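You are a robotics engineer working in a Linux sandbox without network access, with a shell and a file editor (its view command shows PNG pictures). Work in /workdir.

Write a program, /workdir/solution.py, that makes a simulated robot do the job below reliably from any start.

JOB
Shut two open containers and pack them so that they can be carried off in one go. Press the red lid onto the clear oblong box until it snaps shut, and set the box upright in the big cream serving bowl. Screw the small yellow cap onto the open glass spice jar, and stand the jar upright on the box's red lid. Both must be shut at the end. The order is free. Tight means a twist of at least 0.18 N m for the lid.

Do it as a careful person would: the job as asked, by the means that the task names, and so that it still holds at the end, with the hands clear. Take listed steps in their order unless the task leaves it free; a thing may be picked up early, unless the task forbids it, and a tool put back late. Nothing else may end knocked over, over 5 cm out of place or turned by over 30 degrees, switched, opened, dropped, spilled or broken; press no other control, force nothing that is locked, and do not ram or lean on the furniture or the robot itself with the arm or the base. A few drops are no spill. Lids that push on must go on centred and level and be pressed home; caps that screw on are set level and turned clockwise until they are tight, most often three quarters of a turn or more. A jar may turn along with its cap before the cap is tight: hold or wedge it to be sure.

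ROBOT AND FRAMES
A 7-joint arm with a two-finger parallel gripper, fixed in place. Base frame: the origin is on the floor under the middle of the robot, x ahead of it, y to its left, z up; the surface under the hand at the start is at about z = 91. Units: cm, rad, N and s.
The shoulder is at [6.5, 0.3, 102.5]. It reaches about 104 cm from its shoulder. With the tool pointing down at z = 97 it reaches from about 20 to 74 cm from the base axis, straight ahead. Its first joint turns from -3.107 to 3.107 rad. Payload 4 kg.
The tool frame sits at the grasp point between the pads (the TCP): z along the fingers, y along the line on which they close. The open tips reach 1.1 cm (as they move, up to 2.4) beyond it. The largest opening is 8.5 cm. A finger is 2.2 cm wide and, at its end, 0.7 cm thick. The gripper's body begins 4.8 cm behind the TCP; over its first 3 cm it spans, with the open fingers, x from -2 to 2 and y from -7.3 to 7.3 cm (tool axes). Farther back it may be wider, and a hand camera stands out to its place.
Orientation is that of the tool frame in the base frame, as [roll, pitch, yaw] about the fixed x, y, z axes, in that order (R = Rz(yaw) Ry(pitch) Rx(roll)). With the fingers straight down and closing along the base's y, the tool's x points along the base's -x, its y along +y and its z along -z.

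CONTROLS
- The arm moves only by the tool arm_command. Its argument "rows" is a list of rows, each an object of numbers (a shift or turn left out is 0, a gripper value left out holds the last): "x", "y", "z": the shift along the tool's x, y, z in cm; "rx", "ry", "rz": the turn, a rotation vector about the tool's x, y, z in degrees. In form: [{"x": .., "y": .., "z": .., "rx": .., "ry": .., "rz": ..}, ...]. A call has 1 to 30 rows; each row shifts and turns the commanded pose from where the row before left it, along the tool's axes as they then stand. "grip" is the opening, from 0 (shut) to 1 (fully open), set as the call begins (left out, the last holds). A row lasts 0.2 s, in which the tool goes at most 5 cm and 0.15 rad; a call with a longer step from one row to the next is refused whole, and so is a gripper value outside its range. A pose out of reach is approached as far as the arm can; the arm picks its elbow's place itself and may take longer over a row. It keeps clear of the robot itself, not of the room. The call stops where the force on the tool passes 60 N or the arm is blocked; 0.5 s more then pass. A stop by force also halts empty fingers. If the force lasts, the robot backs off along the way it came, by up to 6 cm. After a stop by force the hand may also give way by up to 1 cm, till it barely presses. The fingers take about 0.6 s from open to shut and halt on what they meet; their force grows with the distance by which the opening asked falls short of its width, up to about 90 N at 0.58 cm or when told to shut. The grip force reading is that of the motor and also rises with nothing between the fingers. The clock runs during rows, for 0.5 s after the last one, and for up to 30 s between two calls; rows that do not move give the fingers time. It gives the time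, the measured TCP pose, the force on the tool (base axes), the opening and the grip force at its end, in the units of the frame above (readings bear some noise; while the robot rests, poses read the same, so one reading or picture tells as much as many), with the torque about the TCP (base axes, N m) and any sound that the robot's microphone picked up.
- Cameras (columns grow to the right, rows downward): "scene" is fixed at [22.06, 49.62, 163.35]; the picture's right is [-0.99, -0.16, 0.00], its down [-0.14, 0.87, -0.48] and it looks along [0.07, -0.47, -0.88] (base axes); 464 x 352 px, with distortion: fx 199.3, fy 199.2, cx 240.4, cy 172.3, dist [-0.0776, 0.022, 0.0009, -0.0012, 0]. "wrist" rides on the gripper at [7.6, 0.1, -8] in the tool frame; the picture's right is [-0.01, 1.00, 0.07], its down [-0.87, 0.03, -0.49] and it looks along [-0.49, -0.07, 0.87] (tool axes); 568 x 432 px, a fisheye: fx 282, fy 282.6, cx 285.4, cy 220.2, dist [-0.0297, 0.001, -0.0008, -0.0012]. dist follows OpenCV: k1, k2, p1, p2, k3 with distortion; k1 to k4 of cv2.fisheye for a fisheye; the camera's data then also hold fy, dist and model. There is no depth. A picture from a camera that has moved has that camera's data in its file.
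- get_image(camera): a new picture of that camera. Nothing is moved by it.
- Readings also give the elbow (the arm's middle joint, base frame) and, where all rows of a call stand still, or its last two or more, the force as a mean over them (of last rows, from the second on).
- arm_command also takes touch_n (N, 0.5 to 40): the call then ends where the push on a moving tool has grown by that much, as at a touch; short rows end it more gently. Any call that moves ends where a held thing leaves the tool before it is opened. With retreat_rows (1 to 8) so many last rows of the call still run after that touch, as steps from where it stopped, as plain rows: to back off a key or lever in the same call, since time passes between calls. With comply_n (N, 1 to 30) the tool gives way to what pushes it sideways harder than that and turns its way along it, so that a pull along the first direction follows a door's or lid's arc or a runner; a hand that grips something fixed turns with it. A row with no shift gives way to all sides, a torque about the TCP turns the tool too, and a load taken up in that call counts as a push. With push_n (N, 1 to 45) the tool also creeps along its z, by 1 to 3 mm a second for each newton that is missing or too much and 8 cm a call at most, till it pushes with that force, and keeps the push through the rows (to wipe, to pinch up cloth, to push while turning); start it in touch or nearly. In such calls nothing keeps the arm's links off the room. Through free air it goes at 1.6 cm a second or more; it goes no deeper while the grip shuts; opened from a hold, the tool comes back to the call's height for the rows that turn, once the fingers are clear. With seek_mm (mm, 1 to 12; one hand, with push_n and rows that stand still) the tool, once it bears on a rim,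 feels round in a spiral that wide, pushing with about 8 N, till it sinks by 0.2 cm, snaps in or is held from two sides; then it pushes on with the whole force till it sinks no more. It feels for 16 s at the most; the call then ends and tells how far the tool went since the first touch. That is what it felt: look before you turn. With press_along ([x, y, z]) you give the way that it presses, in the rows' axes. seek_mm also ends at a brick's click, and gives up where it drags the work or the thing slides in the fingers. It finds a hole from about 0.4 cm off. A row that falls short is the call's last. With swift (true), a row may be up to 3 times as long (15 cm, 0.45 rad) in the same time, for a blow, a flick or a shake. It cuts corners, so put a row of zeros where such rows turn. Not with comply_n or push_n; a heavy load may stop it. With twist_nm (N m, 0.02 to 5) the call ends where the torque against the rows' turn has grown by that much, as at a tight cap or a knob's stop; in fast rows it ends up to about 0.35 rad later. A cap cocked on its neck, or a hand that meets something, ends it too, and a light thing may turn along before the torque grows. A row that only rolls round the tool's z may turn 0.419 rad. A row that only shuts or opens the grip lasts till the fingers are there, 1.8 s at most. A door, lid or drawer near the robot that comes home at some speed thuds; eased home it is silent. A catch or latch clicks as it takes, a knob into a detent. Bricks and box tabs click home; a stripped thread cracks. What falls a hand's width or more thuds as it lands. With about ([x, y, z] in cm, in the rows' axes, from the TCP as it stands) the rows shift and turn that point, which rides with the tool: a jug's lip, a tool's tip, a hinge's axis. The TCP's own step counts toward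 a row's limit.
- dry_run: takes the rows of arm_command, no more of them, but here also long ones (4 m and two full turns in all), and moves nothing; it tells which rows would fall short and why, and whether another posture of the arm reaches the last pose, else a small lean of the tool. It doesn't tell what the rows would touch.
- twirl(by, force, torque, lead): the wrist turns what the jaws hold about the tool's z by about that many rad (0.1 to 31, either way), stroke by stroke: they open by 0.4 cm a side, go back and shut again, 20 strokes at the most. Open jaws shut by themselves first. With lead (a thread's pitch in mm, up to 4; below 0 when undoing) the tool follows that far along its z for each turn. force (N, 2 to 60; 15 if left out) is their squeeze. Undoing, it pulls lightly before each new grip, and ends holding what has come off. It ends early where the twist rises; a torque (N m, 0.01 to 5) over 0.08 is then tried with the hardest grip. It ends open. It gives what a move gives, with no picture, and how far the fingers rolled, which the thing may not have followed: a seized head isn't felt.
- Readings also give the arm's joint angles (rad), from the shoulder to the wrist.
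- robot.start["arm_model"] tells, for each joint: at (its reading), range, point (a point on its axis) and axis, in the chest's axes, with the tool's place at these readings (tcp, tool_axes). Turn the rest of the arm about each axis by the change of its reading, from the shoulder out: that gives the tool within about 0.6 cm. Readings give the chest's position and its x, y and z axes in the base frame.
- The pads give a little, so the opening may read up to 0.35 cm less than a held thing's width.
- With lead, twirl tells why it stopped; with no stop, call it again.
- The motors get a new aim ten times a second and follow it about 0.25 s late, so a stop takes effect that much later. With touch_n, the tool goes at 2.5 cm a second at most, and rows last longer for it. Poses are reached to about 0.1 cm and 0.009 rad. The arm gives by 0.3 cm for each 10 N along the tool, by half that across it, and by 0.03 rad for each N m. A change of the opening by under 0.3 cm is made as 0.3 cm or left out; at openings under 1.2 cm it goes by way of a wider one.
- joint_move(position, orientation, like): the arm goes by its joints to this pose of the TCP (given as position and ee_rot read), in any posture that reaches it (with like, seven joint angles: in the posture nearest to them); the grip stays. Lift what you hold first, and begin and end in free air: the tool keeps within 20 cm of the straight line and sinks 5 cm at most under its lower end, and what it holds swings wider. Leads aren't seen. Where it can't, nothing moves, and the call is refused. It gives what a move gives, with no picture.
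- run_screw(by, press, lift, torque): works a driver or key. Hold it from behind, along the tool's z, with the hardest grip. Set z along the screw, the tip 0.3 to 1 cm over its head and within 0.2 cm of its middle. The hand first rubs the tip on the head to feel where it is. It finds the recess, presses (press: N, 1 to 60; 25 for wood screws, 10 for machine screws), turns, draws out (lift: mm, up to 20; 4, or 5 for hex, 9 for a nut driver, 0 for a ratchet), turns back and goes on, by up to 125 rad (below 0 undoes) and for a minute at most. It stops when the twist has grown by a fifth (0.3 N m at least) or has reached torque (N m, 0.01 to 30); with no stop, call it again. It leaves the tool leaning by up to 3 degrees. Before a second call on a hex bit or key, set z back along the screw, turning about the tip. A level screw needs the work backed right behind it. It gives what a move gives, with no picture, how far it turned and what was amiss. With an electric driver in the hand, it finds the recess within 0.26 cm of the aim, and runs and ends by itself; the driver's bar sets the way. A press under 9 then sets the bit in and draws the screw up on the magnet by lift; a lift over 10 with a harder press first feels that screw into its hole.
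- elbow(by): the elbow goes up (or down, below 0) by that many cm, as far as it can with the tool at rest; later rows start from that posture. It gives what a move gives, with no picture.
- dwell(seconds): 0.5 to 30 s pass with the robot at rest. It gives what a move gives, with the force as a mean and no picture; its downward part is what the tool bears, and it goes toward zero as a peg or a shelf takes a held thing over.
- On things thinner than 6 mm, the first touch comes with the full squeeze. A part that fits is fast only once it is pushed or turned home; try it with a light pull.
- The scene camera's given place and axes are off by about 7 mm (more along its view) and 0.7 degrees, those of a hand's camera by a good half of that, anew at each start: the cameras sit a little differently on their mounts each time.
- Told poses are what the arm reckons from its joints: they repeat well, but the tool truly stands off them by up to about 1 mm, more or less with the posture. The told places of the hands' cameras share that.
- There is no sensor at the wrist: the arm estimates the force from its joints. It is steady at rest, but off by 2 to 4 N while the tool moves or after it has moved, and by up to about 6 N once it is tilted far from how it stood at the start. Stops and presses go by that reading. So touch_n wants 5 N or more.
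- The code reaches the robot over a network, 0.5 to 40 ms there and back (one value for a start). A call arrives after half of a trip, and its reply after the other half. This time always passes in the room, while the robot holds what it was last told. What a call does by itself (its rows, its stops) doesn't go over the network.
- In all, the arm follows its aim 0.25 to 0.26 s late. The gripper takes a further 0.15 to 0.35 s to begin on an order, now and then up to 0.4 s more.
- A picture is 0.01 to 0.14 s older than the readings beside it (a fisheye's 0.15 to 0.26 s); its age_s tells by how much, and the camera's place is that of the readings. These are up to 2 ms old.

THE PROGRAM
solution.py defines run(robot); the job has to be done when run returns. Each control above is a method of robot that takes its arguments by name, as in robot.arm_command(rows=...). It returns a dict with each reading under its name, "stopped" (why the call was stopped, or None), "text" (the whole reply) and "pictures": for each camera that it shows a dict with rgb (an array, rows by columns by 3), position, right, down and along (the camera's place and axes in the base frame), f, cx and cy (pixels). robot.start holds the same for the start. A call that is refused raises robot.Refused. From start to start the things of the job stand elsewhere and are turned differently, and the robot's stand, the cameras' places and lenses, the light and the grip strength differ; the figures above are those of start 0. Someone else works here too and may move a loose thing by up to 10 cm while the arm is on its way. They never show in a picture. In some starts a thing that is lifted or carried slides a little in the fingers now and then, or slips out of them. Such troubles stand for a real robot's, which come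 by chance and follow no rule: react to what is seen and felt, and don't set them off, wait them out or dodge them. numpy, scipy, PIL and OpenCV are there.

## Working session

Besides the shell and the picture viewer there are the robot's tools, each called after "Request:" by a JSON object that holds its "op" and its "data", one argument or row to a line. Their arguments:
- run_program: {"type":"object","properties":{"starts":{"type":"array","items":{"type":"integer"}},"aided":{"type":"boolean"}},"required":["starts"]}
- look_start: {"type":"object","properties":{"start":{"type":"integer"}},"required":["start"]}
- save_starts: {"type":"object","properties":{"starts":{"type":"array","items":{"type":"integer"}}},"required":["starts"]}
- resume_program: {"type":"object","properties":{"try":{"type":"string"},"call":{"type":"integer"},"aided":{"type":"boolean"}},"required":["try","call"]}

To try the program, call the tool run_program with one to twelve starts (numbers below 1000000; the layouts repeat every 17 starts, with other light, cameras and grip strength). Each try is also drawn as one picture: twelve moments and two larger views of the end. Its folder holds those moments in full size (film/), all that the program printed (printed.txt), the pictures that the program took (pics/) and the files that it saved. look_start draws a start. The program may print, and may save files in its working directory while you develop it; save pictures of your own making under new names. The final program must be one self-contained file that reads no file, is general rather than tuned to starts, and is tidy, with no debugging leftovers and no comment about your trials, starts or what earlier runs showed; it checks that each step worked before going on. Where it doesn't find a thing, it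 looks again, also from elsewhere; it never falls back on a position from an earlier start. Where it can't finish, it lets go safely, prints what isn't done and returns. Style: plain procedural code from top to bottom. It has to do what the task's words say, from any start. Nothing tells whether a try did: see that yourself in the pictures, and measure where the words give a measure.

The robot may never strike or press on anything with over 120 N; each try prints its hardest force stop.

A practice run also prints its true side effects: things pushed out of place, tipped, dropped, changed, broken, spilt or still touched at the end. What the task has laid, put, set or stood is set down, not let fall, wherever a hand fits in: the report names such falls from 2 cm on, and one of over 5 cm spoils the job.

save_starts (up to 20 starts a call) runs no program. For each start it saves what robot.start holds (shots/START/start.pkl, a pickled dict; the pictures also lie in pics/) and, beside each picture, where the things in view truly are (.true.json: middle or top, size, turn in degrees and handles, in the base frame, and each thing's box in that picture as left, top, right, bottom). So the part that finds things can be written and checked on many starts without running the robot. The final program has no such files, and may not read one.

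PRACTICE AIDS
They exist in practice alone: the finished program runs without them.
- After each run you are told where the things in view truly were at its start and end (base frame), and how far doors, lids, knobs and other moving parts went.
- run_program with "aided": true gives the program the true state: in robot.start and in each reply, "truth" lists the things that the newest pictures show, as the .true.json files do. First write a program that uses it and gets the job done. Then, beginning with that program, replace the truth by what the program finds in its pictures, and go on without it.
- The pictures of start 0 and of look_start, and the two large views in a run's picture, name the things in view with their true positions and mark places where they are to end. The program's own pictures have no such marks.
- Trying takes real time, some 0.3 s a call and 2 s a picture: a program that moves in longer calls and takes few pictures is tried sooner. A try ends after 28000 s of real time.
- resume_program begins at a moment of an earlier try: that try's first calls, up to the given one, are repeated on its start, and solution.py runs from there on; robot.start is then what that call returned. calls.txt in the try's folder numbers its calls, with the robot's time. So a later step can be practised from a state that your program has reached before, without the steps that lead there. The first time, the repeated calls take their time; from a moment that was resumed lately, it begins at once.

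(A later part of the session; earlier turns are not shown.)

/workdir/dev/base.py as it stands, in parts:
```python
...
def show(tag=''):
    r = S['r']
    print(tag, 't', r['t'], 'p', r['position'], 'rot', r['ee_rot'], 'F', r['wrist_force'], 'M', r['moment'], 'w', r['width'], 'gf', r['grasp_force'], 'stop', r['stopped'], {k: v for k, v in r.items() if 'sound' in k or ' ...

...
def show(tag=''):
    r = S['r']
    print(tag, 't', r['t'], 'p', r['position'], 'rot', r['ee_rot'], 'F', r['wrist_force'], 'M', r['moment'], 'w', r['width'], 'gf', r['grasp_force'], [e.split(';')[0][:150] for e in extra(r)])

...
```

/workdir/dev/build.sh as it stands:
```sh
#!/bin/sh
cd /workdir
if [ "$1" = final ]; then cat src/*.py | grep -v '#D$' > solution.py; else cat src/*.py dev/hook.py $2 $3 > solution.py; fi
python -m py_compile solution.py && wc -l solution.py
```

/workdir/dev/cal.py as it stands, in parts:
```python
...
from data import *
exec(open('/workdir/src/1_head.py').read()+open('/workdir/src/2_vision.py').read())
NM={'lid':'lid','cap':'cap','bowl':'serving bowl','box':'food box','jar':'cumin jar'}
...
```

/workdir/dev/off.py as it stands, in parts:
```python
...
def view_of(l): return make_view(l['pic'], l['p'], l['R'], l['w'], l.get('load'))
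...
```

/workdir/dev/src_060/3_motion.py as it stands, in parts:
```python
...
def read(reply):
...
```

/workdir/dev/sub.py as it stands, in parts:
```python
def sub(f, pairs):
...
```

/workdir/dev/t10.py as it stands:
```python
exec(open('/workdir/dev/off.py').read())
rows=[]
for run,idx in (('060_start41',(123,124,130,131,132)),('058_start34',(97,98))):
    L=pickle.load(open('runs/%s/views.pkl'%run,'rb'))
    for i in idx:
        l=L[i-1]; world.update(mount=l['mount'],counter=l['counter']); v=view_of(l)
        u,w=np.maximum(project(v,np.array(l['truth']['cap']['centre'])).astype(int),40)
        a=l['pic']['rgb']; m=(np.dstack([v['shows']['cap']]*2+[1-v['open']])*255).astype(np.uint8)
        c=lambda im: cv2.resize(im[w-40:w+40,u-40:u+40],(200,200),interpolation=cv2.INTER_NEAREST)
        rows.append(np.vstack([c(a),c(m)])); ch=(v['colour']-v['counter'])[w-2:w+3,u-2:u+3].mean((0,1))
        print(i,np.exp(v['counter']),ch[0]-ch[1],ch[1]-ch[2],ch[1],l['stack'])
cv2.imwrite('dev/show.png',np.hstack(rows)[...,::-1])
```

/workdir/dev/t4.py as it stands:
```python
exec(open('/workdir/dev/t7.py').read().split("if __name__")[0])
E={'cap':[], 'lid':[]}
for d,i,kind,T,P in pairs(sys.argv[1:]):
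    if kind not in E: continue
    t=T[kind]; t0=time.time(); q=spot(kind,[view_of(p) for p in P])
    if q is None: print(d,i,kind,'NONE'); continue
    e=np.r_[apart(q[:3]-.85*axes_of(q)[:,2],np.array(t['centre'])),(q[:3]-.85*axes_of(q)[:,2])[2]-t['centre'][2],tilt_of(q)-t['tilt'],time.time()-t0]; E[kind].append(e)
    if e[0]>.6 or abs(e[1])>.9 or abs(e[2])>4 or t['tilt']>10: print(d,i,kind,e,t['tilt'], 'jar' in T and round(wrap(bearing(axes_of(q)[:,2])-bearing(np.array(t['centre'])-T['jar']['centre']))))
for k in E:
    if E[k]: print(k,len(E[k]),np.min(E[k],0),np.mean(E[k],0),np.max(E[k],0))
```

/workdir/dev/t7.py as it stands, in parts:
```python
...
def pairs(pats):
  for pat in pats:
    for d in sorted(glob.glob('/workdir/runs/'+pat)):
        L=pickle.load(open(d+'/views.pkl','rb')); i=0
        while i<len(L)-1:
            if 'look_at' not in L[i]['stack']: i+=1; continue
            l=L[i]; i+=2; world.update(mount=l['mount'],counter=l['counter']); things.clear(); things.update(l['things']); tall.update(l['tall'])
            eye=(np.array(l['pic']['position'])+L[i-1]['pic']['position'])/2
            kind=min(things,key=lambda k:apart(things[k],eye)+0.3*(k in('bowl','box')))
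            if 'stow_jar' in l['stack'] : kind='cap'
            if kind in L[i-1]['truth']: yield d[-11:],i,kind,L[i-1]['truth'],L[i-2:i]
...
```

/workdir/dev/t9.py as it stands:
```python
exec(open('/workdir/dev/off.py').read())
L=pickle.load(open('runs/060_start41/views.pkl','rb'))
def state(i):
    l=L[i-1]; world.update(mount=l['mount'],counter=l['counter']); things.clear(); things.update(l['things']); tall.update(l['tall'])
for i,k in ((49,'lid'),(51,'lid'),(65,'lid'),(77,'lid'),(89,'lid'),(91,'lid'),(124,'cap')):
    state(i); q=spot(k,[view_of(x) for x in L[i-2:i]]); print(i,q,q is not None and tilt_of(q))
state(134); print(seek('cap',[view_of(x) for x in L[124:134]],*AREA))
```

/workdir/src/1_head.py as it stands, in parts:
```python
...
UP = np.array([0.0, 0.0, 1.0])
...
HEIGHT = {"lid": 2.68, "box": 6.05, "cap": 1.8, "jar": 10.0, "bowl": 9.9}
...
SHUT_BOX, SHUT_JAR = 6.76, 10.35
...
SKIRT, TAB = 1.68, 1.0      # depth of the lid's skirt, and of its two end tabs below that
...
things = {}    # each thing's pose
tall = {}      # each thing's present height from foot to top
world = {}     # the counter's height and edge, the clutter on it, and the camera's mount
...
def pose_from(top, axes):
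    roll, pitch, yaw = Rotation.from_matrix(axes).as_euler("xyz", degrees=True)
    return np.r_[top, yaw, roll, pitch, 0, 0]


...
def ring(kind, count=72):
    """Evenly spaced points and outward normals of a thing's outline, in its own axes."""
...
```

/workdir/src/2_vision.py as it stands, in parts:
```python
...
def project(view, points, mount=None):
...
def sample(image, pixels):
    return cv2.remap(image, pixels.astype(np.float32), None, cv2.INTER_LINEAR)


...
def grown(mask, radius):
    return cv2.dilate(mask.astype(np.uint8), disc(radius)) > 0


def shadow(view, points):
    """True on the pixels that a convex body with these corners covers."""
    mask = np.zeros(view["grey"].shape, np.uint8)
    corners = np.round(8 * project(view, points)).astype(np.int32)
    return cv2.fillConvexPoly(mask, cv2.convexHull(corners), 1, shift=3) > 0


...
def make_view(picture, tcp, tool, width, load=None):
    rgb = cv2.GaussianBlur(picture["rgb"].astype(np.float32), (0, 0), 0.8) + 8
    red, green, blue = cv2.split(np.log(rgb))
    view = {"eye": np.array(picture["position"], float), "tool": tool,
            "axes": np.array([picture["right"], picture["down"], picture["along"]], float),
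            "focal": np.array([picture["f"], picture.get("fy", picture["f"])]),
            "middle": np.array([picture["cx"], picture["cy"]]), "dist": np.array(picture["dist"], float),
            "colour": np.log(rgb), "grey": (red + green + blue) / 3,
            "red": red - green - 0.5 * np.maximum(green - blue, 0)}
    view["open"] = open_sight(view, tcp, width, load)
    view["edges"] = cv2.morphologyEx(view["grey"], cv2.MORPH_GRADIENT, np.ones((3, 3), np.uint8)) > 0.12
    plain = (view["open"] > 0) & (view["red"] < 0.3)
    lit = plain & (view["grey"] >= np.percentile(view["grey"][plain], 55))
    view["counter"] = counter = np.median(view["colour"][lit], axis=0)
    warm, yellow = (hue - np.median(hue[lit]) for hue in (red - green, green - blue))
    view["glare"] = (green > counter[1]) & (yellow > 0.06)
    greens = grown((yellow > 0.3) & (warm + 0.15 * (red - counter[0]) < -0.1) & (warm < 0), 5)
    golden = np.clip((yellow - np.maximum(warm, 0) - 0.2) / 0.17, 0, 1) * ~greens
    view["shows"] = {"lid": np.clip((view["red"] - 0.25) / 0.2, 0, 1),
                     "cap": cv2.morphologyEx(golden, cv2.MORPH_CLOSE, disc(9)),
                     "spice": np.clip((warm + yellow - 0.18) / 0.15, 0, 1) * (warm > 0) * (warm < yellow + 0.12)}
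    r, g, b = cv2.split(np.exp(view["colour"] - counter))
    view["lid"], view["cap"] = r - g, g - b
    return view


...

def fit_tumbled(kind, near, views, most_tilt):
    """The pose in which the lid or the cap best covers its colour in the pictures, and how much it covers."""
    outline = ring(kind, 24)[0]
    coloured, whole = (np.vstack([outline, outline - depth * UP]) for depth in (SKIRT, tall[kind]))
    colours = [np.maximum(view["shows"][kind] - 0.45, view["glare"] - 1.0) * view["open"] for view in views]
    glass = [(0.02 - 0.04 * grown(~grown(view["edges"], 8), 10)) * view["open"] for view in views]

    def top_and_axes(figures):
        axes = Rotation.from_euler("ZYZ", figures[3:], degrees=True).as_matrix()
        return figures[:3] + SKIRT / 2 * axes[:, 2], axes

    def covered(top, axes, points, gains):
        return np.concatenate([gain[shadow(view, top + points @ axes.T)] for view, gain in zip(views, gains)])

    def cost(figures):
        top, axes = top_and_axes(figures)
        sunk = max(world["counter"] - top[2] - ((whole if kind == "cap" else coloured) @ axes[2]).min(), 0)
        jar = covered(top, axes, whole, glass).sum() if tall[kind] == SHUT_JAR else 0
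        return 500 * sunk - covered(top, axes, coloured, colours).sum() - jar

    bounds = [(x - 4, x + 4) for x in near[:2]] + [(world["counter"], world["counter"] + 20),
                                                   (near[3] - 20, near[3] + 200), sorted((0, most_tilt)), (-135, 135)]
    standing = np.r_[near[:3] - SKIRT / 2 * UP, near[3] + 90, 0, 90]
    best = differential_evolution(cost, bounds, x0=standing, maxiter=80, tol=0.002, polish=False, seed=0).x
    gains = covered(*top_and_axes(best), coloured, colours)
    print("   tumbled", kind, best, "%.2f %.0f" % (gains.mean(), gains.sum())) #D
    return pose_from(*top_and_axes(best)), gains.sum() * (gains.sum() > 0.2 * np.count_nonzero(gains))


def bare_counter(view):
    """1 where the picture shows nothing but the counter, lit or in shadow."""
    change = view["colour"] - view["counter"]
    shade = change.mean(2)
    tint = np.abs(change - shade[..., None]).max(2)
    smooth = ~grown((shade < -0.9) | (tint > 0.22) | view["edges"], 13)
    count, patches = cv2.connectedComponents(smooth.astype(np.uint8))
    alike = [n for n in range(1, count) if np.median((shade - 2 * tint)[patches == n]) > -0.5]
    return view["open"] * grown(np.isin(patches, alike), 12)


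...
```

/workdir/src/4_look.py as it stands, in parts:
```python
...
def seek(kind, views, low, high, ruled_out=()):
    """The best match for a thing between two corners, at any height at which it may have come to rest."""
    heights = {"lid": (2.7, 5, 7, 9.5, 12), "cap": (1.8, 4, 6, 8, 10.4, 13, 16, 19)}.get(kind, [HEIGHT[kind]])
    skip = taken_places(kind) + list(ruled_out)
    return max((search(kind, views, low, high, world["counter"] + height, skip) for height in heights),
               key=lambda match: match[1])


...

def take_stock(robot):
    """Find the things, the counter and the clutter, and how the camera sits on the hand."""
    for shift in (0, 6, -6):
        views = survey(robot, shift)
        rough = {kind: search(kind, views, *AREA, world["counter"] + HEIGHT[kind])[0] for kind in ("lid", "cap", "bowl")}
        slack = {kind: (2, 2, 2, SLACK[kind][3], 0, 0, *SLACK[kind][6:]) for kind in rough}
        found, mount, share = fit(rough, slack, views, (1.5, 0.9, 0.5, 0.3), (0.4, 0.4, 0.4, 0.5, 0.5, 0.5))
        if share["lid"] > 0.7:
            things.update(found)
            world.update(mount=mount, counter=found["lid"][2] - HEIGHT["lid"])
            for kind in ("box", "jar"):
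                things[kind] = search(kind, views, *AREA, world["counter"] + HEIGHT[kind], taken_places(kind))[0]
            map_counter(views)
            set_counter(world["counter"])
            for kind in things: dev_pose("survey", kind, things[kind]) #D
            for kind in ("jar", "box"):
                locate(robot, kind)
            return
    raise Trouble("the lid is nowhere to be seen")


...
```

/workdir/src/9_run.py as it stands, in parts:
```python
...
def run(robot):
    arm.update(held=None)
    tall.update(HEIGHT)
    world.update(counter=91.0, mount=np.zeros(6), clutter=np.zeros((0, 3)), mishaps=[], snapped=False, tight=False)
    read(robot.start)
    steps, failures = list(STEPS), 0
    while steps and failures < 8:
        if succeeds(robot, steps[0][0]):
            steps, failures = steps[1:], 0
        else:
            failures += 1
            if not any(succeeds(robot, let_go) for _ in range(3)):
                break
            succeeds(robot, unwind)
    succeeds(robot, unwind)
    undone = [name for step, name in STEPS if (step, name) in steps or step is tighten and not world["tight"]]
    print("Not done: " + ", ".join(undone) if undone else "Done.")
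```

```bash
cd /workdir && cat > dev/e.py <<'EOF'
import sys; sys.path.insert(0,'dev')
from sub import sub
sub('src/2_vision.py',[("""    golden = np.clip((yellow - np.maximum(warm, 0) - 0.2) / 0.17, 0, 1) * ~greens
""","""    view["gold"] = yellow - np.maximum(warm, 0)
    golden = np.clip((view["gold"] / world["gold"] - 0.22) / 0.19, 0, 1) * ~greens
""")])
sub('src/4_look.py',[("""            world.update(mount=mount, counter=found["lid"][2] - HEIGHT["lid"])
""","""            world.update(mount=mount, counter=found["lid"][2] - HEIGHT["lid"])
            world["gold"] = gold_of_cap(views)
"""),("""def take_stock(robot):""",'''def gold_of_cap(views):
    """How strong the cap's yellow is in this light."""
    shades = [sample(view["gold"] * view["open"], project(view, things["cap"][None, None, :3])).item() for view in views]
    return np.clip(np.median([shade for shade in shades if shade > 0.3] or [world["gold"]]), 0.5, world["gold"])


def take_stock(robot):''')])
sub('src/9_run.py',[("mount=np.zeros(6), clutter=np.zeros((0, 3)), mishaps=[], snapped=False, tight=False)","mount=np.zeros(6), gold=0.9, clutter=np.zeros((0, 3)),\n                 mishaps=[], snapped=False, tight=False)")])
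EOF
python dev/e.py; echo 'world["gold"]=0.9
def gold_for(L):
    world.update(gold=0.9,mount=L[10]["mount"],counter=L[10]["counter"]); things.clear(); things.update(L[10]["things"]); world["gold"]=gold_of_cap([view_of(l) for l in L[:10]]); return world["gold"]' >> dev/off.py
sed -i "s/^def state(i):/print(gold_for(L))\ndef state(i):/" dev/t9.py
sed -i "s/^    for i in idx:/    print(gold_for(L))\n    for i in idx:/" dev/t10.py
sed -i "s/'rb')); i=0/'rb')); i=0; world['gold']=0.9; 'take_stock' in L[0]['stack'] and gold_for(L)/" dev/t7.py
python dev/t10.py; python dev/t9.py
```

```text
0.5581936836242676
123 [242.81 222.29 190.2 ] 0.07156662 0.24101737 -0.04452261 ['stow_jar', 'jar_stowed', 'locate', 'look_at']
124 [243.15 222.54 188.99] 0.11823776 0.32531106 -0.1550468 ['stow_jar', 'jar_stowed', 'locate', 'look_at']
130 [242.58 222.05 190.74] 0.10807328 0.37260848 -0.06854271 ['stow_jar', 'jar_stowed', 'locate', 'survey']
131 [252.7  231.71 198.57] 0.12871374 0.4105482 -0.13253646 ['stow_jar', 'jar_stowed', 'locate', 'survey']
132 [232.4  213.87 186.81] 0.10715458 0.26014417 -0.24083136 ['stow_jar', 'jar_stowed', 'locate', 'survey']
0.9
97 [203.8  184.55 152.36] -0.01291611 -0.028490752 -0.051982306 ['stow_jar', 'stow_box', 'locate', 'look_at']
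98 [222.03 200.5  167.69] 0.10021246 0.8330338 -0.16208225 ['stow_jar', 'stow_box', 'locate', 'look_at']
0.5581936836242676
49 [ 52.53   1.46  94.73 -98.57 -42.45   0.16  -0.01   0.09] 42.45496041679262
51 [52.53  1.43 94.54 81.47 42.28 -0.52  0.07  0.05] 42.28490677964018
65 [ 52.56   1.45  94.79 -98.54 -42.1    0.16  -0.01  -0.  ] 42.09873656818992
77 [ 52.55   1.44  94.63 -98.52 -42.13   0.26   0.03   0.02] 42.128256119755775
89 [ 52.5    1.41  94.62 -98.55 -41.41   0.39   0.04  -0.01] 41.41244803115257
91 [ 52.55   1.44  94.71 -98.53 -41.71   0.23   0.03  -0.01] 41.713696346139656
124 None False
(array([ 74.  , -46.2 ,  94.23,   0.  ,   0.  ,   0.  ,   0.  ,   0.  ]), 0.7165662050247192)
```

View /workdir/dev/show.png

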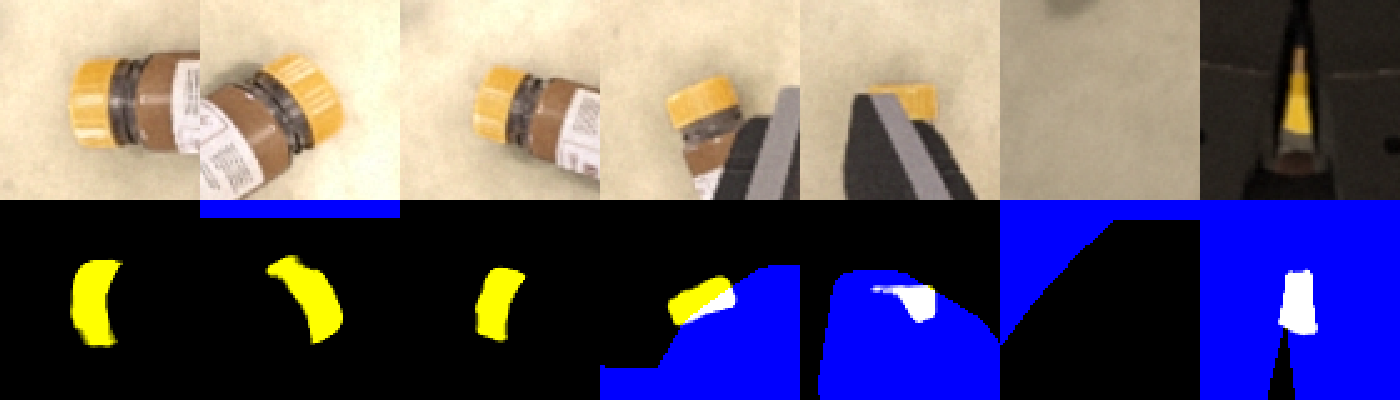

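```bash
cd /workdir && cat > dev/t13.py <<'EOF'
exec(open('/workdir/dev/t9.py').read().split("for i,k in")[0])
ims=[]
for i in (123,124,128,129,131):
    state(i); v=view_of(L[i-1]); a=L[i-1]['pic']['rgb']; m=(np.dstack([v['shows']['cap'],v['shows']['cap'],0.5*(1-v['open'])+0.5*v['glare']])*255).astype(np.uint8)
    ims.append(cv2.resize(np.vstack([a,m]),None,fx=.7,fy=.7))
cv2.imwrite('dev/show.png',np.hstack(ims)[...,::-1])
state(124); V=[view_of(x) for x in L[122:124]]; g=things['cap']; print(g,L[123]['truth']['cap'])
p,s=seek('cap',V,g[:2]-14,g[:2]+14); print(p,s)
for t in (1,92,-92): print(fit_tumbled('cap',p,V,t))
EOF
python dev/t13.py
```

```text
0.5581936836242676
[ 63.08  -8.96 100.58 -12.04   0.     0.     0.     0.  ] {'name': 'lid', 'centre': [75.4, -7.6, 92.3], 'size': [3.9, 3.9, 1.8], 'yaw': 95.0, 'tilt': 90, 'foot_top_z': [90.2, 94.4]}
[75.88 -7.56 92.03  0.    0.    0.    0.    0.  ] 0.5440934896469116
(array([ 79.88, -11.54, 111.06, -24.24,  -0.72,  -0.68,   0.  ,   0.  ]), np.float64(-0.0))
(array([ 75.36,  -7.61,  95.49, -86.69, -70.17,  -0.55,   0.  ,   0.  ]), np.float64(0.0))
(array([ 75.46,  -7.62,  95.48, -76.96, -68.17,  25.58,   0.  ,   0.  ]), np.float64(0.0))
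```

View /workdir/dev/show.png

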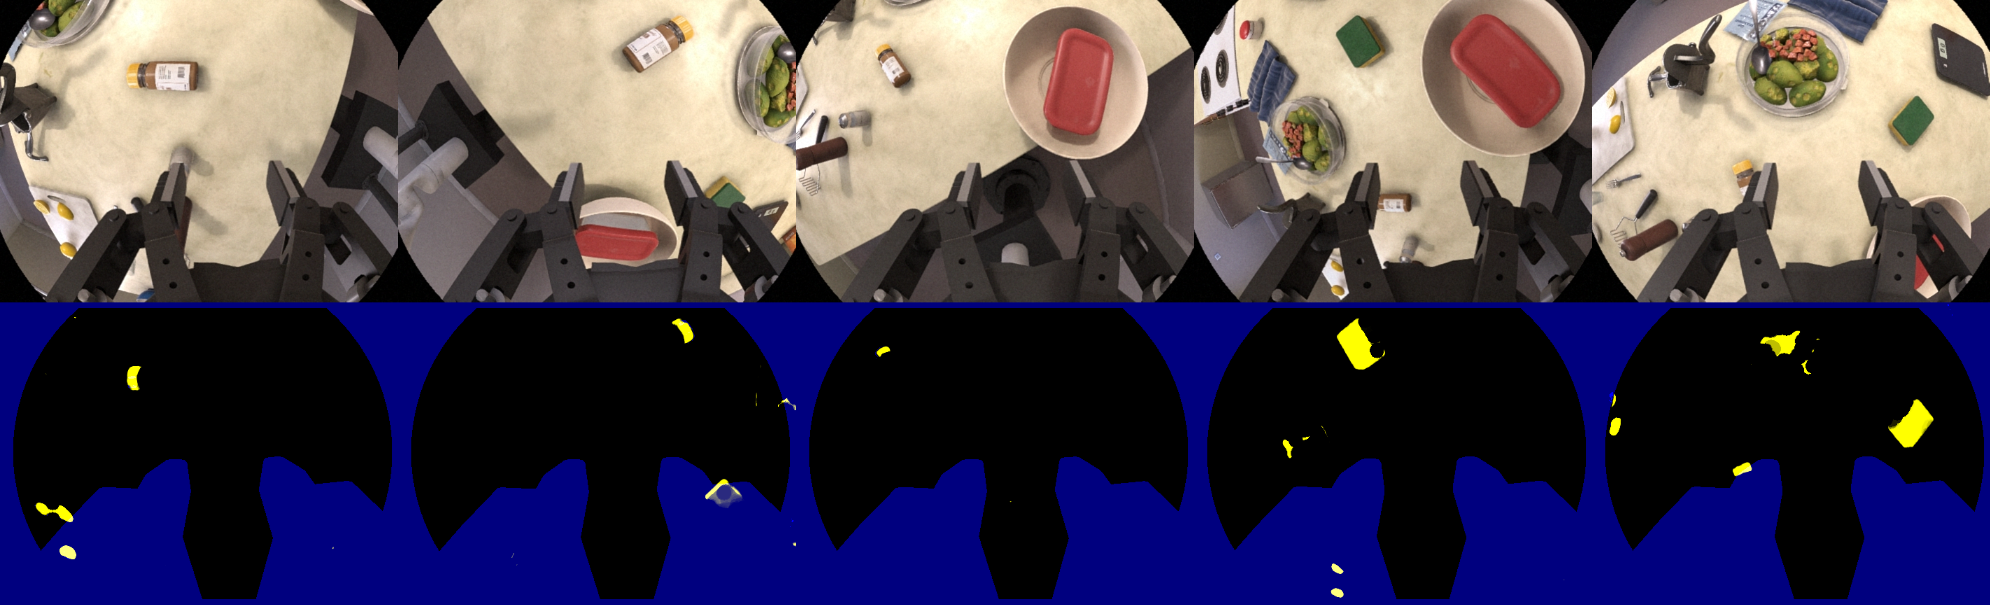

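```bash
cd /workdir && cat > dev/e.py <<'EOF'
import sys; sys.path.insert(0,'dev')
from sub import sub
sub('src/2_vision.py',[("greens = grown((yellow > 0.3) &","greens = grown((yellow > 0.25 * world[\"gold\"]) &"),
(("def fit_tumbled(","def bare_counter"),'''def fit_tumbled(kind, near, views, most_tilt):
    """The pose in which the lid or the cap best covers its colour in the pictures, and how much it covers."""
    head, hem, foot = (ring(kind, 24)[0] - depth * UP for depth in (0, SKIRT, tall[kind]))
    on_jar = tall[kind] == SHUT_JAR
    colours = [np.maximum(view["shows"][kind] - 0.45, view["glare"] - 1.0) * view["open"] for view in views]
    glass = [(0.02 - 0.04 * grown(~grown(view["edges"], 8), 10)) * view["open"] for view in views]

    def top_and_axes(figures):
        axes = Rotation.from_euler("ZYZ", figures[3:], degrees=True).as_matrix()
        return figures[:3] + SKIRT / 2 * axes[:, 2], axes

    def covered(top, axes, lower, gains):
        masks = [shadow(view, top + np.vstack([head, lower]) @ axes.T) for view in views]
        for view, mask in zip(views, masks):
            if on_jar and lower is hem and (top - view["eye"]) @ axes[:, 2] > SKIRT:
                mask &= ~shadow(view, top + hem @ axes.T)
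        return np.concatenate([gain[mask] for mask, gain in zip(masks, gains)])

    def cost(figures):
        top, axes = top_and_axes(figures)
        sunk = max(world["counter"] - top[2] - (np.vstack([head, foot if kind == "cap" else hem]) @ axes[2]).min(), 0)
        jar = covered(top, axes, foot, glass).sum() if on_jar else 0
        return 500 * sunk - covered(top, axes, hem, colours).sum() - jar

    bounds = [(x - 4, x + 4) for x in near[:2]] + [(world["counter"], world["counter"] + 20),
                                                   (near[3] - 20, near[3] + 200), sorted((0, most_tilt)), (-135, 135)]
    standing = np.r_[near[:3] - SKIRT / 2 * UP, near[3] + 90, 0, 90]
    best = differential_evolution(cost, bounds, x0=standing, maxiter=80, tol=0.002, polish=False, seed=0).x
    gains = covered(*top_and_axes(best), hem, colours)
    print("   tumbled", kind, best, "%.2f %.0f" % (gains.mean(), gains.sum())) #D
    return pose_from(*top_and_axes(best)), gains.sum() * (gains.sum() > 0.2 * np.count_nonzero(gains))


''')])
EOF
python dev/e.py; python dev/t13.py; python dev/t9.py | tail -2
```

```text
0.5581936836242676
[ 63.08  -8.96 100.58 -12.04   0.     0.     0.     0.  ] {'name': 'lid', 'centre': [75.4, -7.6, 92.3], 'size': [3.9, 3.9, 1.8], 'yaw': 95.0, 'tilt': 90, 'foot_top_z': [90.2, 94.4]}
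[75.88 -7.56 92.03  0.    0.    0.    0.    0.  ] 0.5440934896469116
(array([ 79.88, -11.54, 111.06, -24.24,  -0.72,  -0.68,   0.  ,   0.  ]), np.float64(-0.0))
(array([ 76.06,  -7.49,  92.08, -87.9 , -92.3 ,  35.08,   0.  ,   0.  ]), np.float64(481.3224684548944))
(array([ 76.07,  -7.51,  92.08, -88.13, -91.72,  34.23,   0.  ,   0.  ]), np.float64(481.4307187756991))
124 [ 76.07  -7.51  92.08 -88.13 -91.72  34.23   0.     0.  ] 91.41968827095454
(array([76.  , -7.6 , 92.03,  0.  ,  0.  ,  0.  ,  0.  ,  0.  ]), 0.4502459168434143)
```

```bash
cd /workdir && (python dev/t4.py '060*' > dev/t4a.txt 2>&1 &) ; python dev/t4.py '058*' '056*' > dev/t4b.txt 2>&1; sleep 5; cat dev/t4a.txt dev/t4b.txt; dev/build.sh dev
```

```text
Still running in the background as job /tmp/bash_jobs.1000/36850d319f52 (pid 10396).
```

```bash
cat /tmp/bash_jobs.1000/36850d319f52/stdout /tmp/bash_jobs.1000/36850d319f52/stderr
```

```text
060_start39 16 lid [0.09 0.97 0.54 3.72] 0 119
060_start41 49 lid [0.06 0.1  1.45 5.33] 41 -145
060_start41 51 lid [ 0.04 -0.09  1.28  4.51] 41 -145
060_start41 63 lid [ 0.04 -0.12  0.91  4.21] 41 -145
060_start41 65 lid [0.04 0.15 1.1  4.75] 41 -145
060_start41 77 lid [0.03 0.   1.13 4.25] 41 -145
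060_start41 89 lid [ 0.05 -0.02  0.41  4.91] 41 -145
060_start41 91 lid [0.03 0.08 0.71 4.25] 41 -145
060_start41 93 lid NONE
060_start41 124 cap [ 0.19 -0.2   1.42 13.27] 90 -2
060_start41 136 cap [25.31  5.58  1.88 13.  ] 90 132
060_start41 148 cap [28.27  1.03 -6.71 13.28] 90 -157
060_start43 55 lid [ 0.07 -0.4   4.39  4.84] 0 86
060_start48 26 cap [ 1.78  2.99 63.3   6.06] 0 -144
cap 84 [ 0.01 -0.2  -6.71  2.61] [0.74 0.19 0.59 5.04] [28.27  5.58 63.3  13.28]
lid 56 [ 0.01 -0.42 -0.86  3.44] [0.05 0.06 0.43 4.42] [0.15 0.97 4.39 5.62]
058_start21 24 cap [ 8.08 10.1  76.03  6.78] 0 154
058_start34 56 lid [ 5.9  -3.96 61.3   4.17] 116 -143
058_start34 58 lid [ 5.97 -4.38 63.77  3.93] 116 -160
058_start34 78 cap [ 0.32  0.51 -2.04 12.1 ] 90 -3
058_start34 80 cap [ 0.09  0.41 -4.21 11.05] 90 -2
058_start34 82 cap [ 0.09  0.45 -4.32 13.22] 90 -3
058_start34 84 cap [ 0.13  0.39 -2.58  9.12] 90 -2
058_start34 86 cap [ 0.09  0.35 -2.62 11.07] 90 -1
058_start34 88 cap [ 0.08  0.43 -3.31 11.54] 90 -2
058_start34 90 cap [ 0.08  0.35 -1.11 12.29] 90 -3
058_start34 92 cap [ 0.06  0.19 -2.94 13.95] 90 0
058_start34 94 cap [ 0.11  0.14  0.68 10.87] 90 -1
058_start34 98 cap NONE
058_start34 100 cap NONE
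056_start27 39 cap NONE
056_start28 52 lid [ 0.2  -0.1   1.65  4.72] 170 30
056_start28 54 lid [ 0.19 -0.34  1.09  3.57] 170 1
056_start28 58 lid [ 0.22 -0.29  1.43  4.09] 170 -1
056_start28 62 lid [ 0.18 -0.28  0.48  4.11] 170 -8
056_start28 67 lid [ 0.17 -0.33  0.53  3.89] 170 22
056_start28 72 lid [ 0.1  -0.4  -0.97  3.75] 170 -26
056_start31 63 cap [ 0.28 -1.18 -1.    6.37] 1 -45
cap 124 [ 0.01 -1.18 -4.32  2.4 ] [0.17 0.18 0.26 5.03] [ 8.08 10.1  76.03 13.95]
lid 85 [ 0.01 -4.38 -1.49  3.04] [ 0.21 -0.07  1.78  4.16] [ 5.97  0.77 63.77  5.79]
1622 solution.py
```

```bash
cd /workdir && cat > dev/t14.py <<'EOF'
import pickle
for r,i in (('060_start48',26),('058_start21',24),('060_start41',93),('056_start27',39),('060_start43',55),('060_start39',16)):
    L=pickle.load(open('runs/%s/views.pkl'%r,'rb'))
    print(r,i,[l['stack'][-3:-1] for l in L[i-3:i+1]], L[i-1]['held'])
EOF
python dev/t14.py
```

```text
060_start48 26 [['lay_cap', 'look_round'], ['lay_cap', 'look_round'], ['make_handy', 'bring'], ['make_handy', 'locate']] None
058_start21 24 [['lay_cap', 'locate'], ['lay_cap', 'look_round'], ['lay_cap', 'look_round'], ['lay_cap', 'look_round']] None
060_start41 93 [['find_lid', 'locate'], ['find_lid', 'locate'], ['find_lid', 'locate'], ['find_lid', 'locate']] None
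056_start27 39 [['succeeds', 'tighten'], ['carry_over', 'locate'], ['carry_over', 'locate'], ['succeeds', 'tighten']] cap
060_start43 55 [['stow_box', 'locate'], ['stow_box', 'locate'], ['stow_box', 'locate'], ['stow_box', 'locate']] None
060_start39 16 [['take_stock', 'locate'], ['feel_counter', 'locate'], ['feel_counter', 'locate'], ['succeeds', 'feel_counter']] None
```

Request:
{"op": "run_program", "data": {
  "starts": [41,44,50,51,52,53,54,55],
  "aided": true
}}

```text
start 41: the program ran to its end; ended at 780 s after 351 calls; force stops 0; side effects: none; picture: runs/061_start41/film.png
truly, at the start (base frame, cm): food box middle [44.4, 3.2, 93.2], turned 88.0 degrees; serving bowl top [47.3, -36.0, 91.0], turned 167.0 degrees; cumin jar middle [77.8, -8.2, 95.2], turned 39.0 degrees; lid middle [46.7, 23.1, 92.0], turned -78.0 degrees; lid middle [44.8, -13.4, 91.1], turned -125.0 degrees; serving bowl middle [47.3, -36.0, 95.2], turned 167.0 degrees; salt shaker middle [66.9, 6.3, 94.6], turned -140.0 degrees; pepper mill head middle [66.5, 19.1, 104.5], turned to 0.0 degrees (shut 0.0, open 360.0); pepper mill middle [66.5, 19.1, 96.1], turned -97.0 degrees
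truly, at the end (base frame, cm): food box middle [47.1, -35.9, 95.6], turned 0.0 degrees; cumin jar middle [47.3, -35.8, 104.0], turned -179.0 degrees; lid middle [47.2, -36.0, 98.5], turned 0.0 degrees; lid middle [47.4, -35.8, 108.4], turned -10.0 degrees; serving bowl middle [47.3, -36.0, 95.2], turned 167.0 degrees
truly, parts that move: pepper mill head turns from 0 (shut) to 360 (open) degrees: 0 at the start, 0 to 0 on the way, 0 at the end; citrus press lever turns from 143 (shut) to 0 (open) degrees: -0 at the start, -0 to -0 on the way, -0 at the end
   SLID cap [ 0.02 -0.12 -0.21] tilt 1 t 258.0 w 3.92
   SLID lid [ 0.37 -0.89  6.44] tilt 0 t 541.6 w 1.01
TROUBLE shut_box stopped in row 4: the held thing left the tool; the commanded pose is now the measured one
   SLID lid [-0.03 -0.11  0.38] tilt 4 t 602.2 w 1.19
Done.
end t 780.2 pictures 68 cpu 80

start 44: the program ran to its end; ended at 796 s after 355 calls; force stops 0; side effects: none; picture: runs/061_start44/film.png
truly, at the start (base frame, cm): food box middle [64.8, -10.9, 93.6], turned 175.0 degrees; serving bowl top [58.4, -37.2, 91.4], turned -97.0 degrees; cumin jar middle [50.2, -4.4, 95.6], turned 64.0 degrees; lid middle [53.7, 17.7, 92.4], turned -64.0 degrees; pepper mill head middle [65.3, 7.3, 104.9], turned to 0.0 degrees (shut 0.0, open 360.0); lid middle [48.6, -18.3, 91.5], turned -56.0 degrees; pepper mill middle [65.3, 7.3, 96.6], turned -73.0 degrees; salt shaker middle [73.4, -0.5, 95.0], turned -121.0 degrees
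truly, at the end (base frame, cm): food box middle [58.2, -37.4, 96.1], turned 3.0 degrees; cumin jar middle [58.4, -37.2, 104.4], turned -129.0 degrees; lid middle [58.3, -37.3, 99.0], turned -177.0 degrees; lid middle [58.6, -37.1, 108.9], turned 155.0 degrees; serving bowl middle [58.4, -37.2, 95.6], turned -98.0 degrees; pepper mill head middle [65.3, 7.3, 104.9], turned to 0.0 degrees (shut 0.0, open 360.0); pepper mill middle [65.3, 7.3, 96.6], turned -73.0 degrees
truly, parts that move: pepper mill head turns from 0 (shut) to 360 (open) degrees: 0 at the start, 0 to 0 on the way, 0 at the end; citrus press lever turns from 143 (shut) to 0 (open) degrees: -0 at the start, -0 to -0 on the way, -0 at the end
CHECK twist 0.38 no stop 
   SLID box [ 0.03 -0.05 -0.24] tilt 1 t 480.1 w 0.79
Done.
end t 795.9 pictures 69 cpu 80

start 50: the program ran to its end; ended at 741 s after 330 calls; force stops 0; side effects: none; picture: runs/061_start50/film.png
truly, at the start (base frame, cm): food box middle [72.0, 3.9, 93.9], turned 149.0 degrees; serving bowl top [50.4, -24.5, 91.7], turned -77.0 degrees; cumin jar middle [71.7, -23.2, 95.9], turned -83.0 degrees; lid middle [52.9, 27.9, 92.8], turned -42.0 degrees; pepper mill head middle [66.5, 22.5, 105.2], turned to 0.0 degrees (shut 0.0, open 360.0); pepper mill middle [66.5, 22.5, 96.9], turned -96.0 degrees; lid middle [47.6, -1.4, 91.8], turned -97.0 degrees; potato masher middle [74.9, 37.3, 93.9], turned 104.0 degrees; salt shaker middle [78.2, 15.8, 95.3], turned -99.0 degrees
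truly, at the end (base frame, cm): food box middle [50.3, -24.5, 96.4], turned -179.0 degrees; cumin jar middle [50.4, -24.5, 104.7], turned -178.0 degrees; lid middle [50.3, -24.5, 99.3], turned 1.0 degrees; lid middle [50.5, -24.5, 109.2], turned 123.0 degrees; serving bowl middle [50.4, -24.5, 95.9], turned -77.0 degrees
truly, parts that move: pepper mill head turns from 0 (shut) to 360 (open) degrees: 0 at the start, 0 to 0 on the way, 0 at the end; kitchen scale tare button slides from 0 (shut) to 2 (open) mm: -0 at the start, -0 to -0 on the way, -0 at the end; citrus press lever turns from 143 (shut) to 0 (open) degrees: -0 at the start, -0 to -0 on the way, -0 at the end
   SLID box [ 0.1  -0.15 -0.16] tilt 3 t 412.1 w 0.76
CHECK twist 0.38 stopped in row 6: the torque grew  
   SLID lid [0.02 0.09 0.34] tilt 6 t 577.5 w 1.2
   SLID lid [-0.03 -0.05 -0.23] tilt 2 t 584.0 w 1.2
Done.
end t 741.1 pictures 66 cpu 74

start 51: the program ran to its end; ended at 845 s after 352 calls; force stops 0; side effects: none; picture: runs/061_start51/film.png
truly, at the start (base frame, cm): food box middle [70.9, 6.2, 94.0], turned -81.0 degrees; serving bowl top [57.6, -26.8, 91.8], turned 74.0 degrees; cumin jar middle [50.4, 13.0, 96.0], turned -9.0 degrees; lid middle [49.5, 41.2, 92.8], turned -108.0 degrees; serving bowl middle [57.6, -26.8, 96.0], turned 74.0 degrees; lid middle [47.0, -0.3, 91.9], turned -37.0 degrees
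truly, at the end (base frame, cm): food box middle [57.5, -26.7, 96.4], turned 4.0 degrees; cumin jar middle [57.7, -26.9, 104.8], turned -57.0 degrees; lid middle [57.6, -26.8, 99.3], turned -176.0 degrees; lid middle [57.7, -26.9, 109.2], turned -10.0 degrees; serving bowl middle [57.6, -26.8, 96.0], turned 74.0 degrees
truly, parts that move: pepper mill head turns from 0 (shut) to 360 (open) degrees: 0 at the start, 0 to 0 on the way, 0 at the end; kitchen scale tare button slides from 0 (shut) to 2 (open) mm: -0 at the start, -0 to -0 on the way, -0 at the end; citrus press lever turns from 143 (shut) to 0 (open) degrees: -0 at the start, -0 to -0 on the way, -0 at the end
   SLID cap [-3.55 -4.32 17.96] tilt 91 t 404.8 w 3.7
TROUBLE tighten stopped in row 14: the held thing left the tool; the commanded pose is now the measured one
   SLID cap [-0.18  0.19  0.03] tilt 90 t 406.3 w 3.7
CHECK tilted cap [55.96 13.77 96.28] 70 {'name': 'lid', 'centre': [54.5, 15.6, 93.1], 'size': [3.9, 3.9, 1.8], 'yaw': -173.0, 'tilt': 90, 'foot_top_z': [90.7, 95.6]}
CHECK tilted cap [54.51 16.25 94.69] 83 {'name': 'lid', 'centre': [54.5, 15.6, 93.1], 'size': [3.9, 3.9, 1.8], 'yaw': -173.0, 'tilt': 90, 'foot_top_z': [90.7, 95.6]}
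   SLID cap [ 1.3   0.23 -1.94] tilt 0 t 489.3 w 4.22
TROUBLE tighten nothing bears the cap
   SLID lid [-0.06  0.01  0.23] tilt 6 t 679.2 w 1.19
Done.
end t 845.5 pictures 71 cpu 109

start 52: the program ran to its end; ended at 727 s after 313 calls; force stops 0; side effects: none; picture: runs/061_start52/film.png
truly, at the start (base frame, cm): food box middle [46.9, -0.8, 93.9], turned -48.0 degrees; serving bowl top [48.7, -35.9, 91.6], turned 86.0 degrees; cumin jar middle [72.9, -30.3, 95.8], turned 149.0 degrees; lid middle [48.8, 18.6, 92.7], turned -56.0 degrees; lid middle [45.5, -17.3, 91.7], turned -106.0 degrees; salt shaker middle [64.8, 4.8, 95.2], turned -116.0 degrees; serving bowl middle [48.7, -35.9, 95.8], turned 86.0 degrees; pepper mill head middle [74.0, 10.7, 105.2], turned to 0.0 degrees (shut 0.0, open 360.0); pepper mill middle [74.0, 10.7, 96.8], turned -69.0 degrees
truly, at the end (base frame, cm): food box middle [48.7, -35.9, 96.3], turned 0.0 degrees; cumin jar middle [48.6, -35.8, 104.7], turned -95.0 degrees; lid middle [48.7, -35.9, 99.2], turned 0.0 degrees; lid middle [48.6, -35.8, 109.1], turned 175.0 degrees; serving bowl middle [48.6, -35.9, 95.8], turned 86.0 degrees
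truly, parts that move: pepper mill head turns from 0 (shut) to 360 (open) degrees: 0 at the start, 0 to 0 on the way, 0 at the end; citrus press lever turns from 143 (shut) to 0 (open) degrees: -0 at the start, -0 to -0 on the way, -0 at the end
CHECK False bowl truly unmoved
Done.
end t 727.5 pictures 66 cpu 71

start 53: the program ran to its end; ended at 674 s after 288 calls; force stops 0; side effects: none; picture: runs/061_start53/film.png
truly, at the start (base frame, cm): food box middle [53.2, 7.3, 94.3], turned -89.0 degrees; serving bowl top [53.5, -27.3, 92.1], turned -95.0 degrees; cumin jar middle [66.1, -6.3, 96.3], turned -65.0 degrees; lid middle [48.4, 34.8, 93.1], turned -120.0 degrees; serving bowl middle [53.5, -27.3, 96.3], turned -95.0 degrees; lid middle [42.2, -2.1, 92.2], turned -57.0 degrees
truly, at the end (base frame, cm): food box middle [53.3, -27.3, 96.7], turned -180.0 degrees; cumin jar middle [53.6, -27.3, 105.1], turned 134.0 degrees; lid middle [53.4, -27.3, 99.6], turned 0.0 degrees; lid middle [53.7, -27.3, 109.5], turned -173.0 degrees; serving bowl middle [53.5, -27.3, 96.3], turned -95.0 degrees; pepper mill head middle [61.0, 18.7, 105.6], turned to 0.0 degrees (shut 0.0, open 360.0)
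truly, parts that move: pepper mill head turns from 0 (shut) to 360 (open) degrees: 0 at the start, 0 to 0 on the way, 0 at the end; citrus press lever turns from 143 (shut) to 0 (open) degrees: -0 at the start, -0 to -0 on the way, -0 at the end
   SLID cap [0.2  0.03 0.15] tilt 2 t 650.0 w 4.16
Done.
end t 673.8 pictures 59 cpu 69

start 54: the program ran to its end; ended at 966 s after 431 calls; force stops 0; side effects: none; picture: runs/061_start54/film.png
truly, at the start (base frame, cm): food box middle [49.3, 12.6, 94.7], turned 85.0 degrees; serving bowl top [54.2, -21.2, 92.5], turned 88.0 degrees; cumin jar middle [70.7, 9.2, 96.7], turned 56.0 degrees; lid middle [49.5, 34.3, 93.5], turned -120.0 degrees; pepper mill head middle [64.7, 22.6, 106.0], turned to 0.0 degrees (shut 0.0, open 360.0); pepper mill middle [64.7, 22.6, 97.6], turned -32.0 degrees; lid middle [49.8, -3.1, 92.6], turned -42.0 degrees; potato masher middle [68.0, 44.8, 94.7], turned 119.0 degrees
truly, at the end (base frame, cm): food box middle [54.0, -21.2, 97.1], turned 1.0 degrees; serving bowl top [54.2, -21.2, 92.5], turned 88.0 degrees; cumin jar middle [54.2, -21.2, 105.5], turned 170.0 degrees; lid middle [54.1, -21.2, 100.0], turned -179.0 degrees; lid middle [54.4, -21.3, 109.9], turned -140.0 degrees; serving bowl middle [54.2, -21.2, 96.7], turned 88.0 degrees
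truly, parts that move: pepper mill head turns from 0 (shut) to 360 (open) degrees: 0 at the start, 0 to 0 on the way, 0 at the end; kitchen scale tare button slides from 0 (shut) to 2 (open) mm: -0 at the start, -0 to -0 on the way, -0 at the end; citrus press lever turns from 143 (shut) to 0 (open) degrees: -0 at the start, -0 to -0 on the way, -0 at the end
CHECK hidden cap
   SLID lid [0.26 2.1  8.53] tilt 0 t 525.5 w 1.0
TROUBLE shut_box stopped in row 6: the held thing left the tool; the commanded pose is now the measured one
   SLID lid [  1.43 -12.     8.43] tilt 175 t 585.3 w 1.0
TROUBLE shut_box stopped in row 11: the held thing left the tool; the commanded pose is now the measured one
   SLID lid [-0.09 -0.2   0.87] tilt 180 t 586.8 w 1.0
CHECK tilted lid [40.26 31.86 91.73] 178 {'name': 'lid', 'centre': [40.2, 31.9, 92.5], 'size': [17.0, 9.8, 1.7], 'yaw': -121.0, 'tilt': 180, 'foot_top_z': [91.7, 93.4]}
CHECK tilted lid [40.19 31.82 91.47] 180 {'name': 'lid', 'centre': [40.2, 31.9, 92.5], 'size': [17.0, 9.8, 1.7], 'yaw': -121.0, 'tilt': 180, 'foot_top_z': [91.7, 93.4]}
   SLID lid [ 0.96 -0.56 11.  ] tilt 179 t 649.4 w 0.18
TROUBLE shut_box stopped in row 15: the held thing left the tool; the commanded pose is now the measured one
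CHECK tilted lid [52.79 28.86 91.61] 178 {'name': 'lid', 'centre': [52.9, 28.9, 92.5], 'size': [17.0, 9.8, 1.7], 'yaw': 43.0, 'tilt': 180, 'foot_top_z': [91.7, 93.4]}
CHECK tilted lid [52.84 28.85 91.43] 179 {'name': 'lid', 'centre': [52.9, 28.9, 92.5], 'size': [17.0, 9.8, 1.7], 'yaw': 43.0, 'tilt': 180, 'foot_top_z': [91.7, 93.4]}
   MOVED lid [54.3, 34.2, 96.0] -142.0 -> [52.3, 35.3, 96.4] -159.0 62 t 727.5 tcp [ 43.16  36.67 101.19]
   MOVED lid [52.3, 35.3, 96.4] -159.0 -> [51.5, 38.3, 93.5] -154.0 0 t 730.9 tcp [ 54.62  29.83 114.29]
   SLID lid [ 0.01 -0.    0.24] tilt 6 t 794.0 w 1.18
Done.
end t 966.4 pictures 83 cpu 113

start 55: the program ran to its end; ended at 737 s after 337 calls; force stops 0; side effects: none; picture: runs/061_start55/film.png
truly, at the start (base frame, cm): food box middle [60.2, -2.5, 93.8], turned 91.0 degrees; serving bowl top [47.6, -40.4, 91.6], turned 175.0 degrees; cumin jar middle [70.2, -5.9, 95.8], turned 1.0 degrees; lid middle [42.8, 30.0, 92.6], turned -102.0 degrees; pepper mill head middle [66.2, 19.3, 105.1], turned to 0.0 degrees (shut 0.0, open 360.0); pepper mill middle [66.2, 19.3, 96.7], turned -122.0 degrees; lid middle [50.8, -14.2, 91.7], turned -104.0 degrees; salt shaker middle [72.0, 10.1, 95.2], turned -100.0 degrees; potato masher middle [70.3, 37.6, 93.8], turned 114.0 degrees
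truly, at the end (base frame, cm): food box middle [47.4, -40.4, 96.2], turned -178.0 degrees; cumin jar middle [47.6, -40.3, 104.6], turned 70.0 degrees; lid middle [47.5, -40.4, 99.1], turned -178.0 degrees; lid middle [47.7, -40.3, 109.0], turned -138.0 degrees; serving bowl middle [47.6, -40.4, 95.8], turned 175.0 degrees
truly, parts that move: pepper mill head turns from 0 (shut) to 360 (open) degrees: 0 at the start, 0 to 0 on the way, 0 at the end; citrus press lever turns from 143 (shut) to 0 (open) degrees: -0 at the start, -0 to -0 on the way, -0 at the end
Done.
end t 736.8 pictures 65 cpu 73
```

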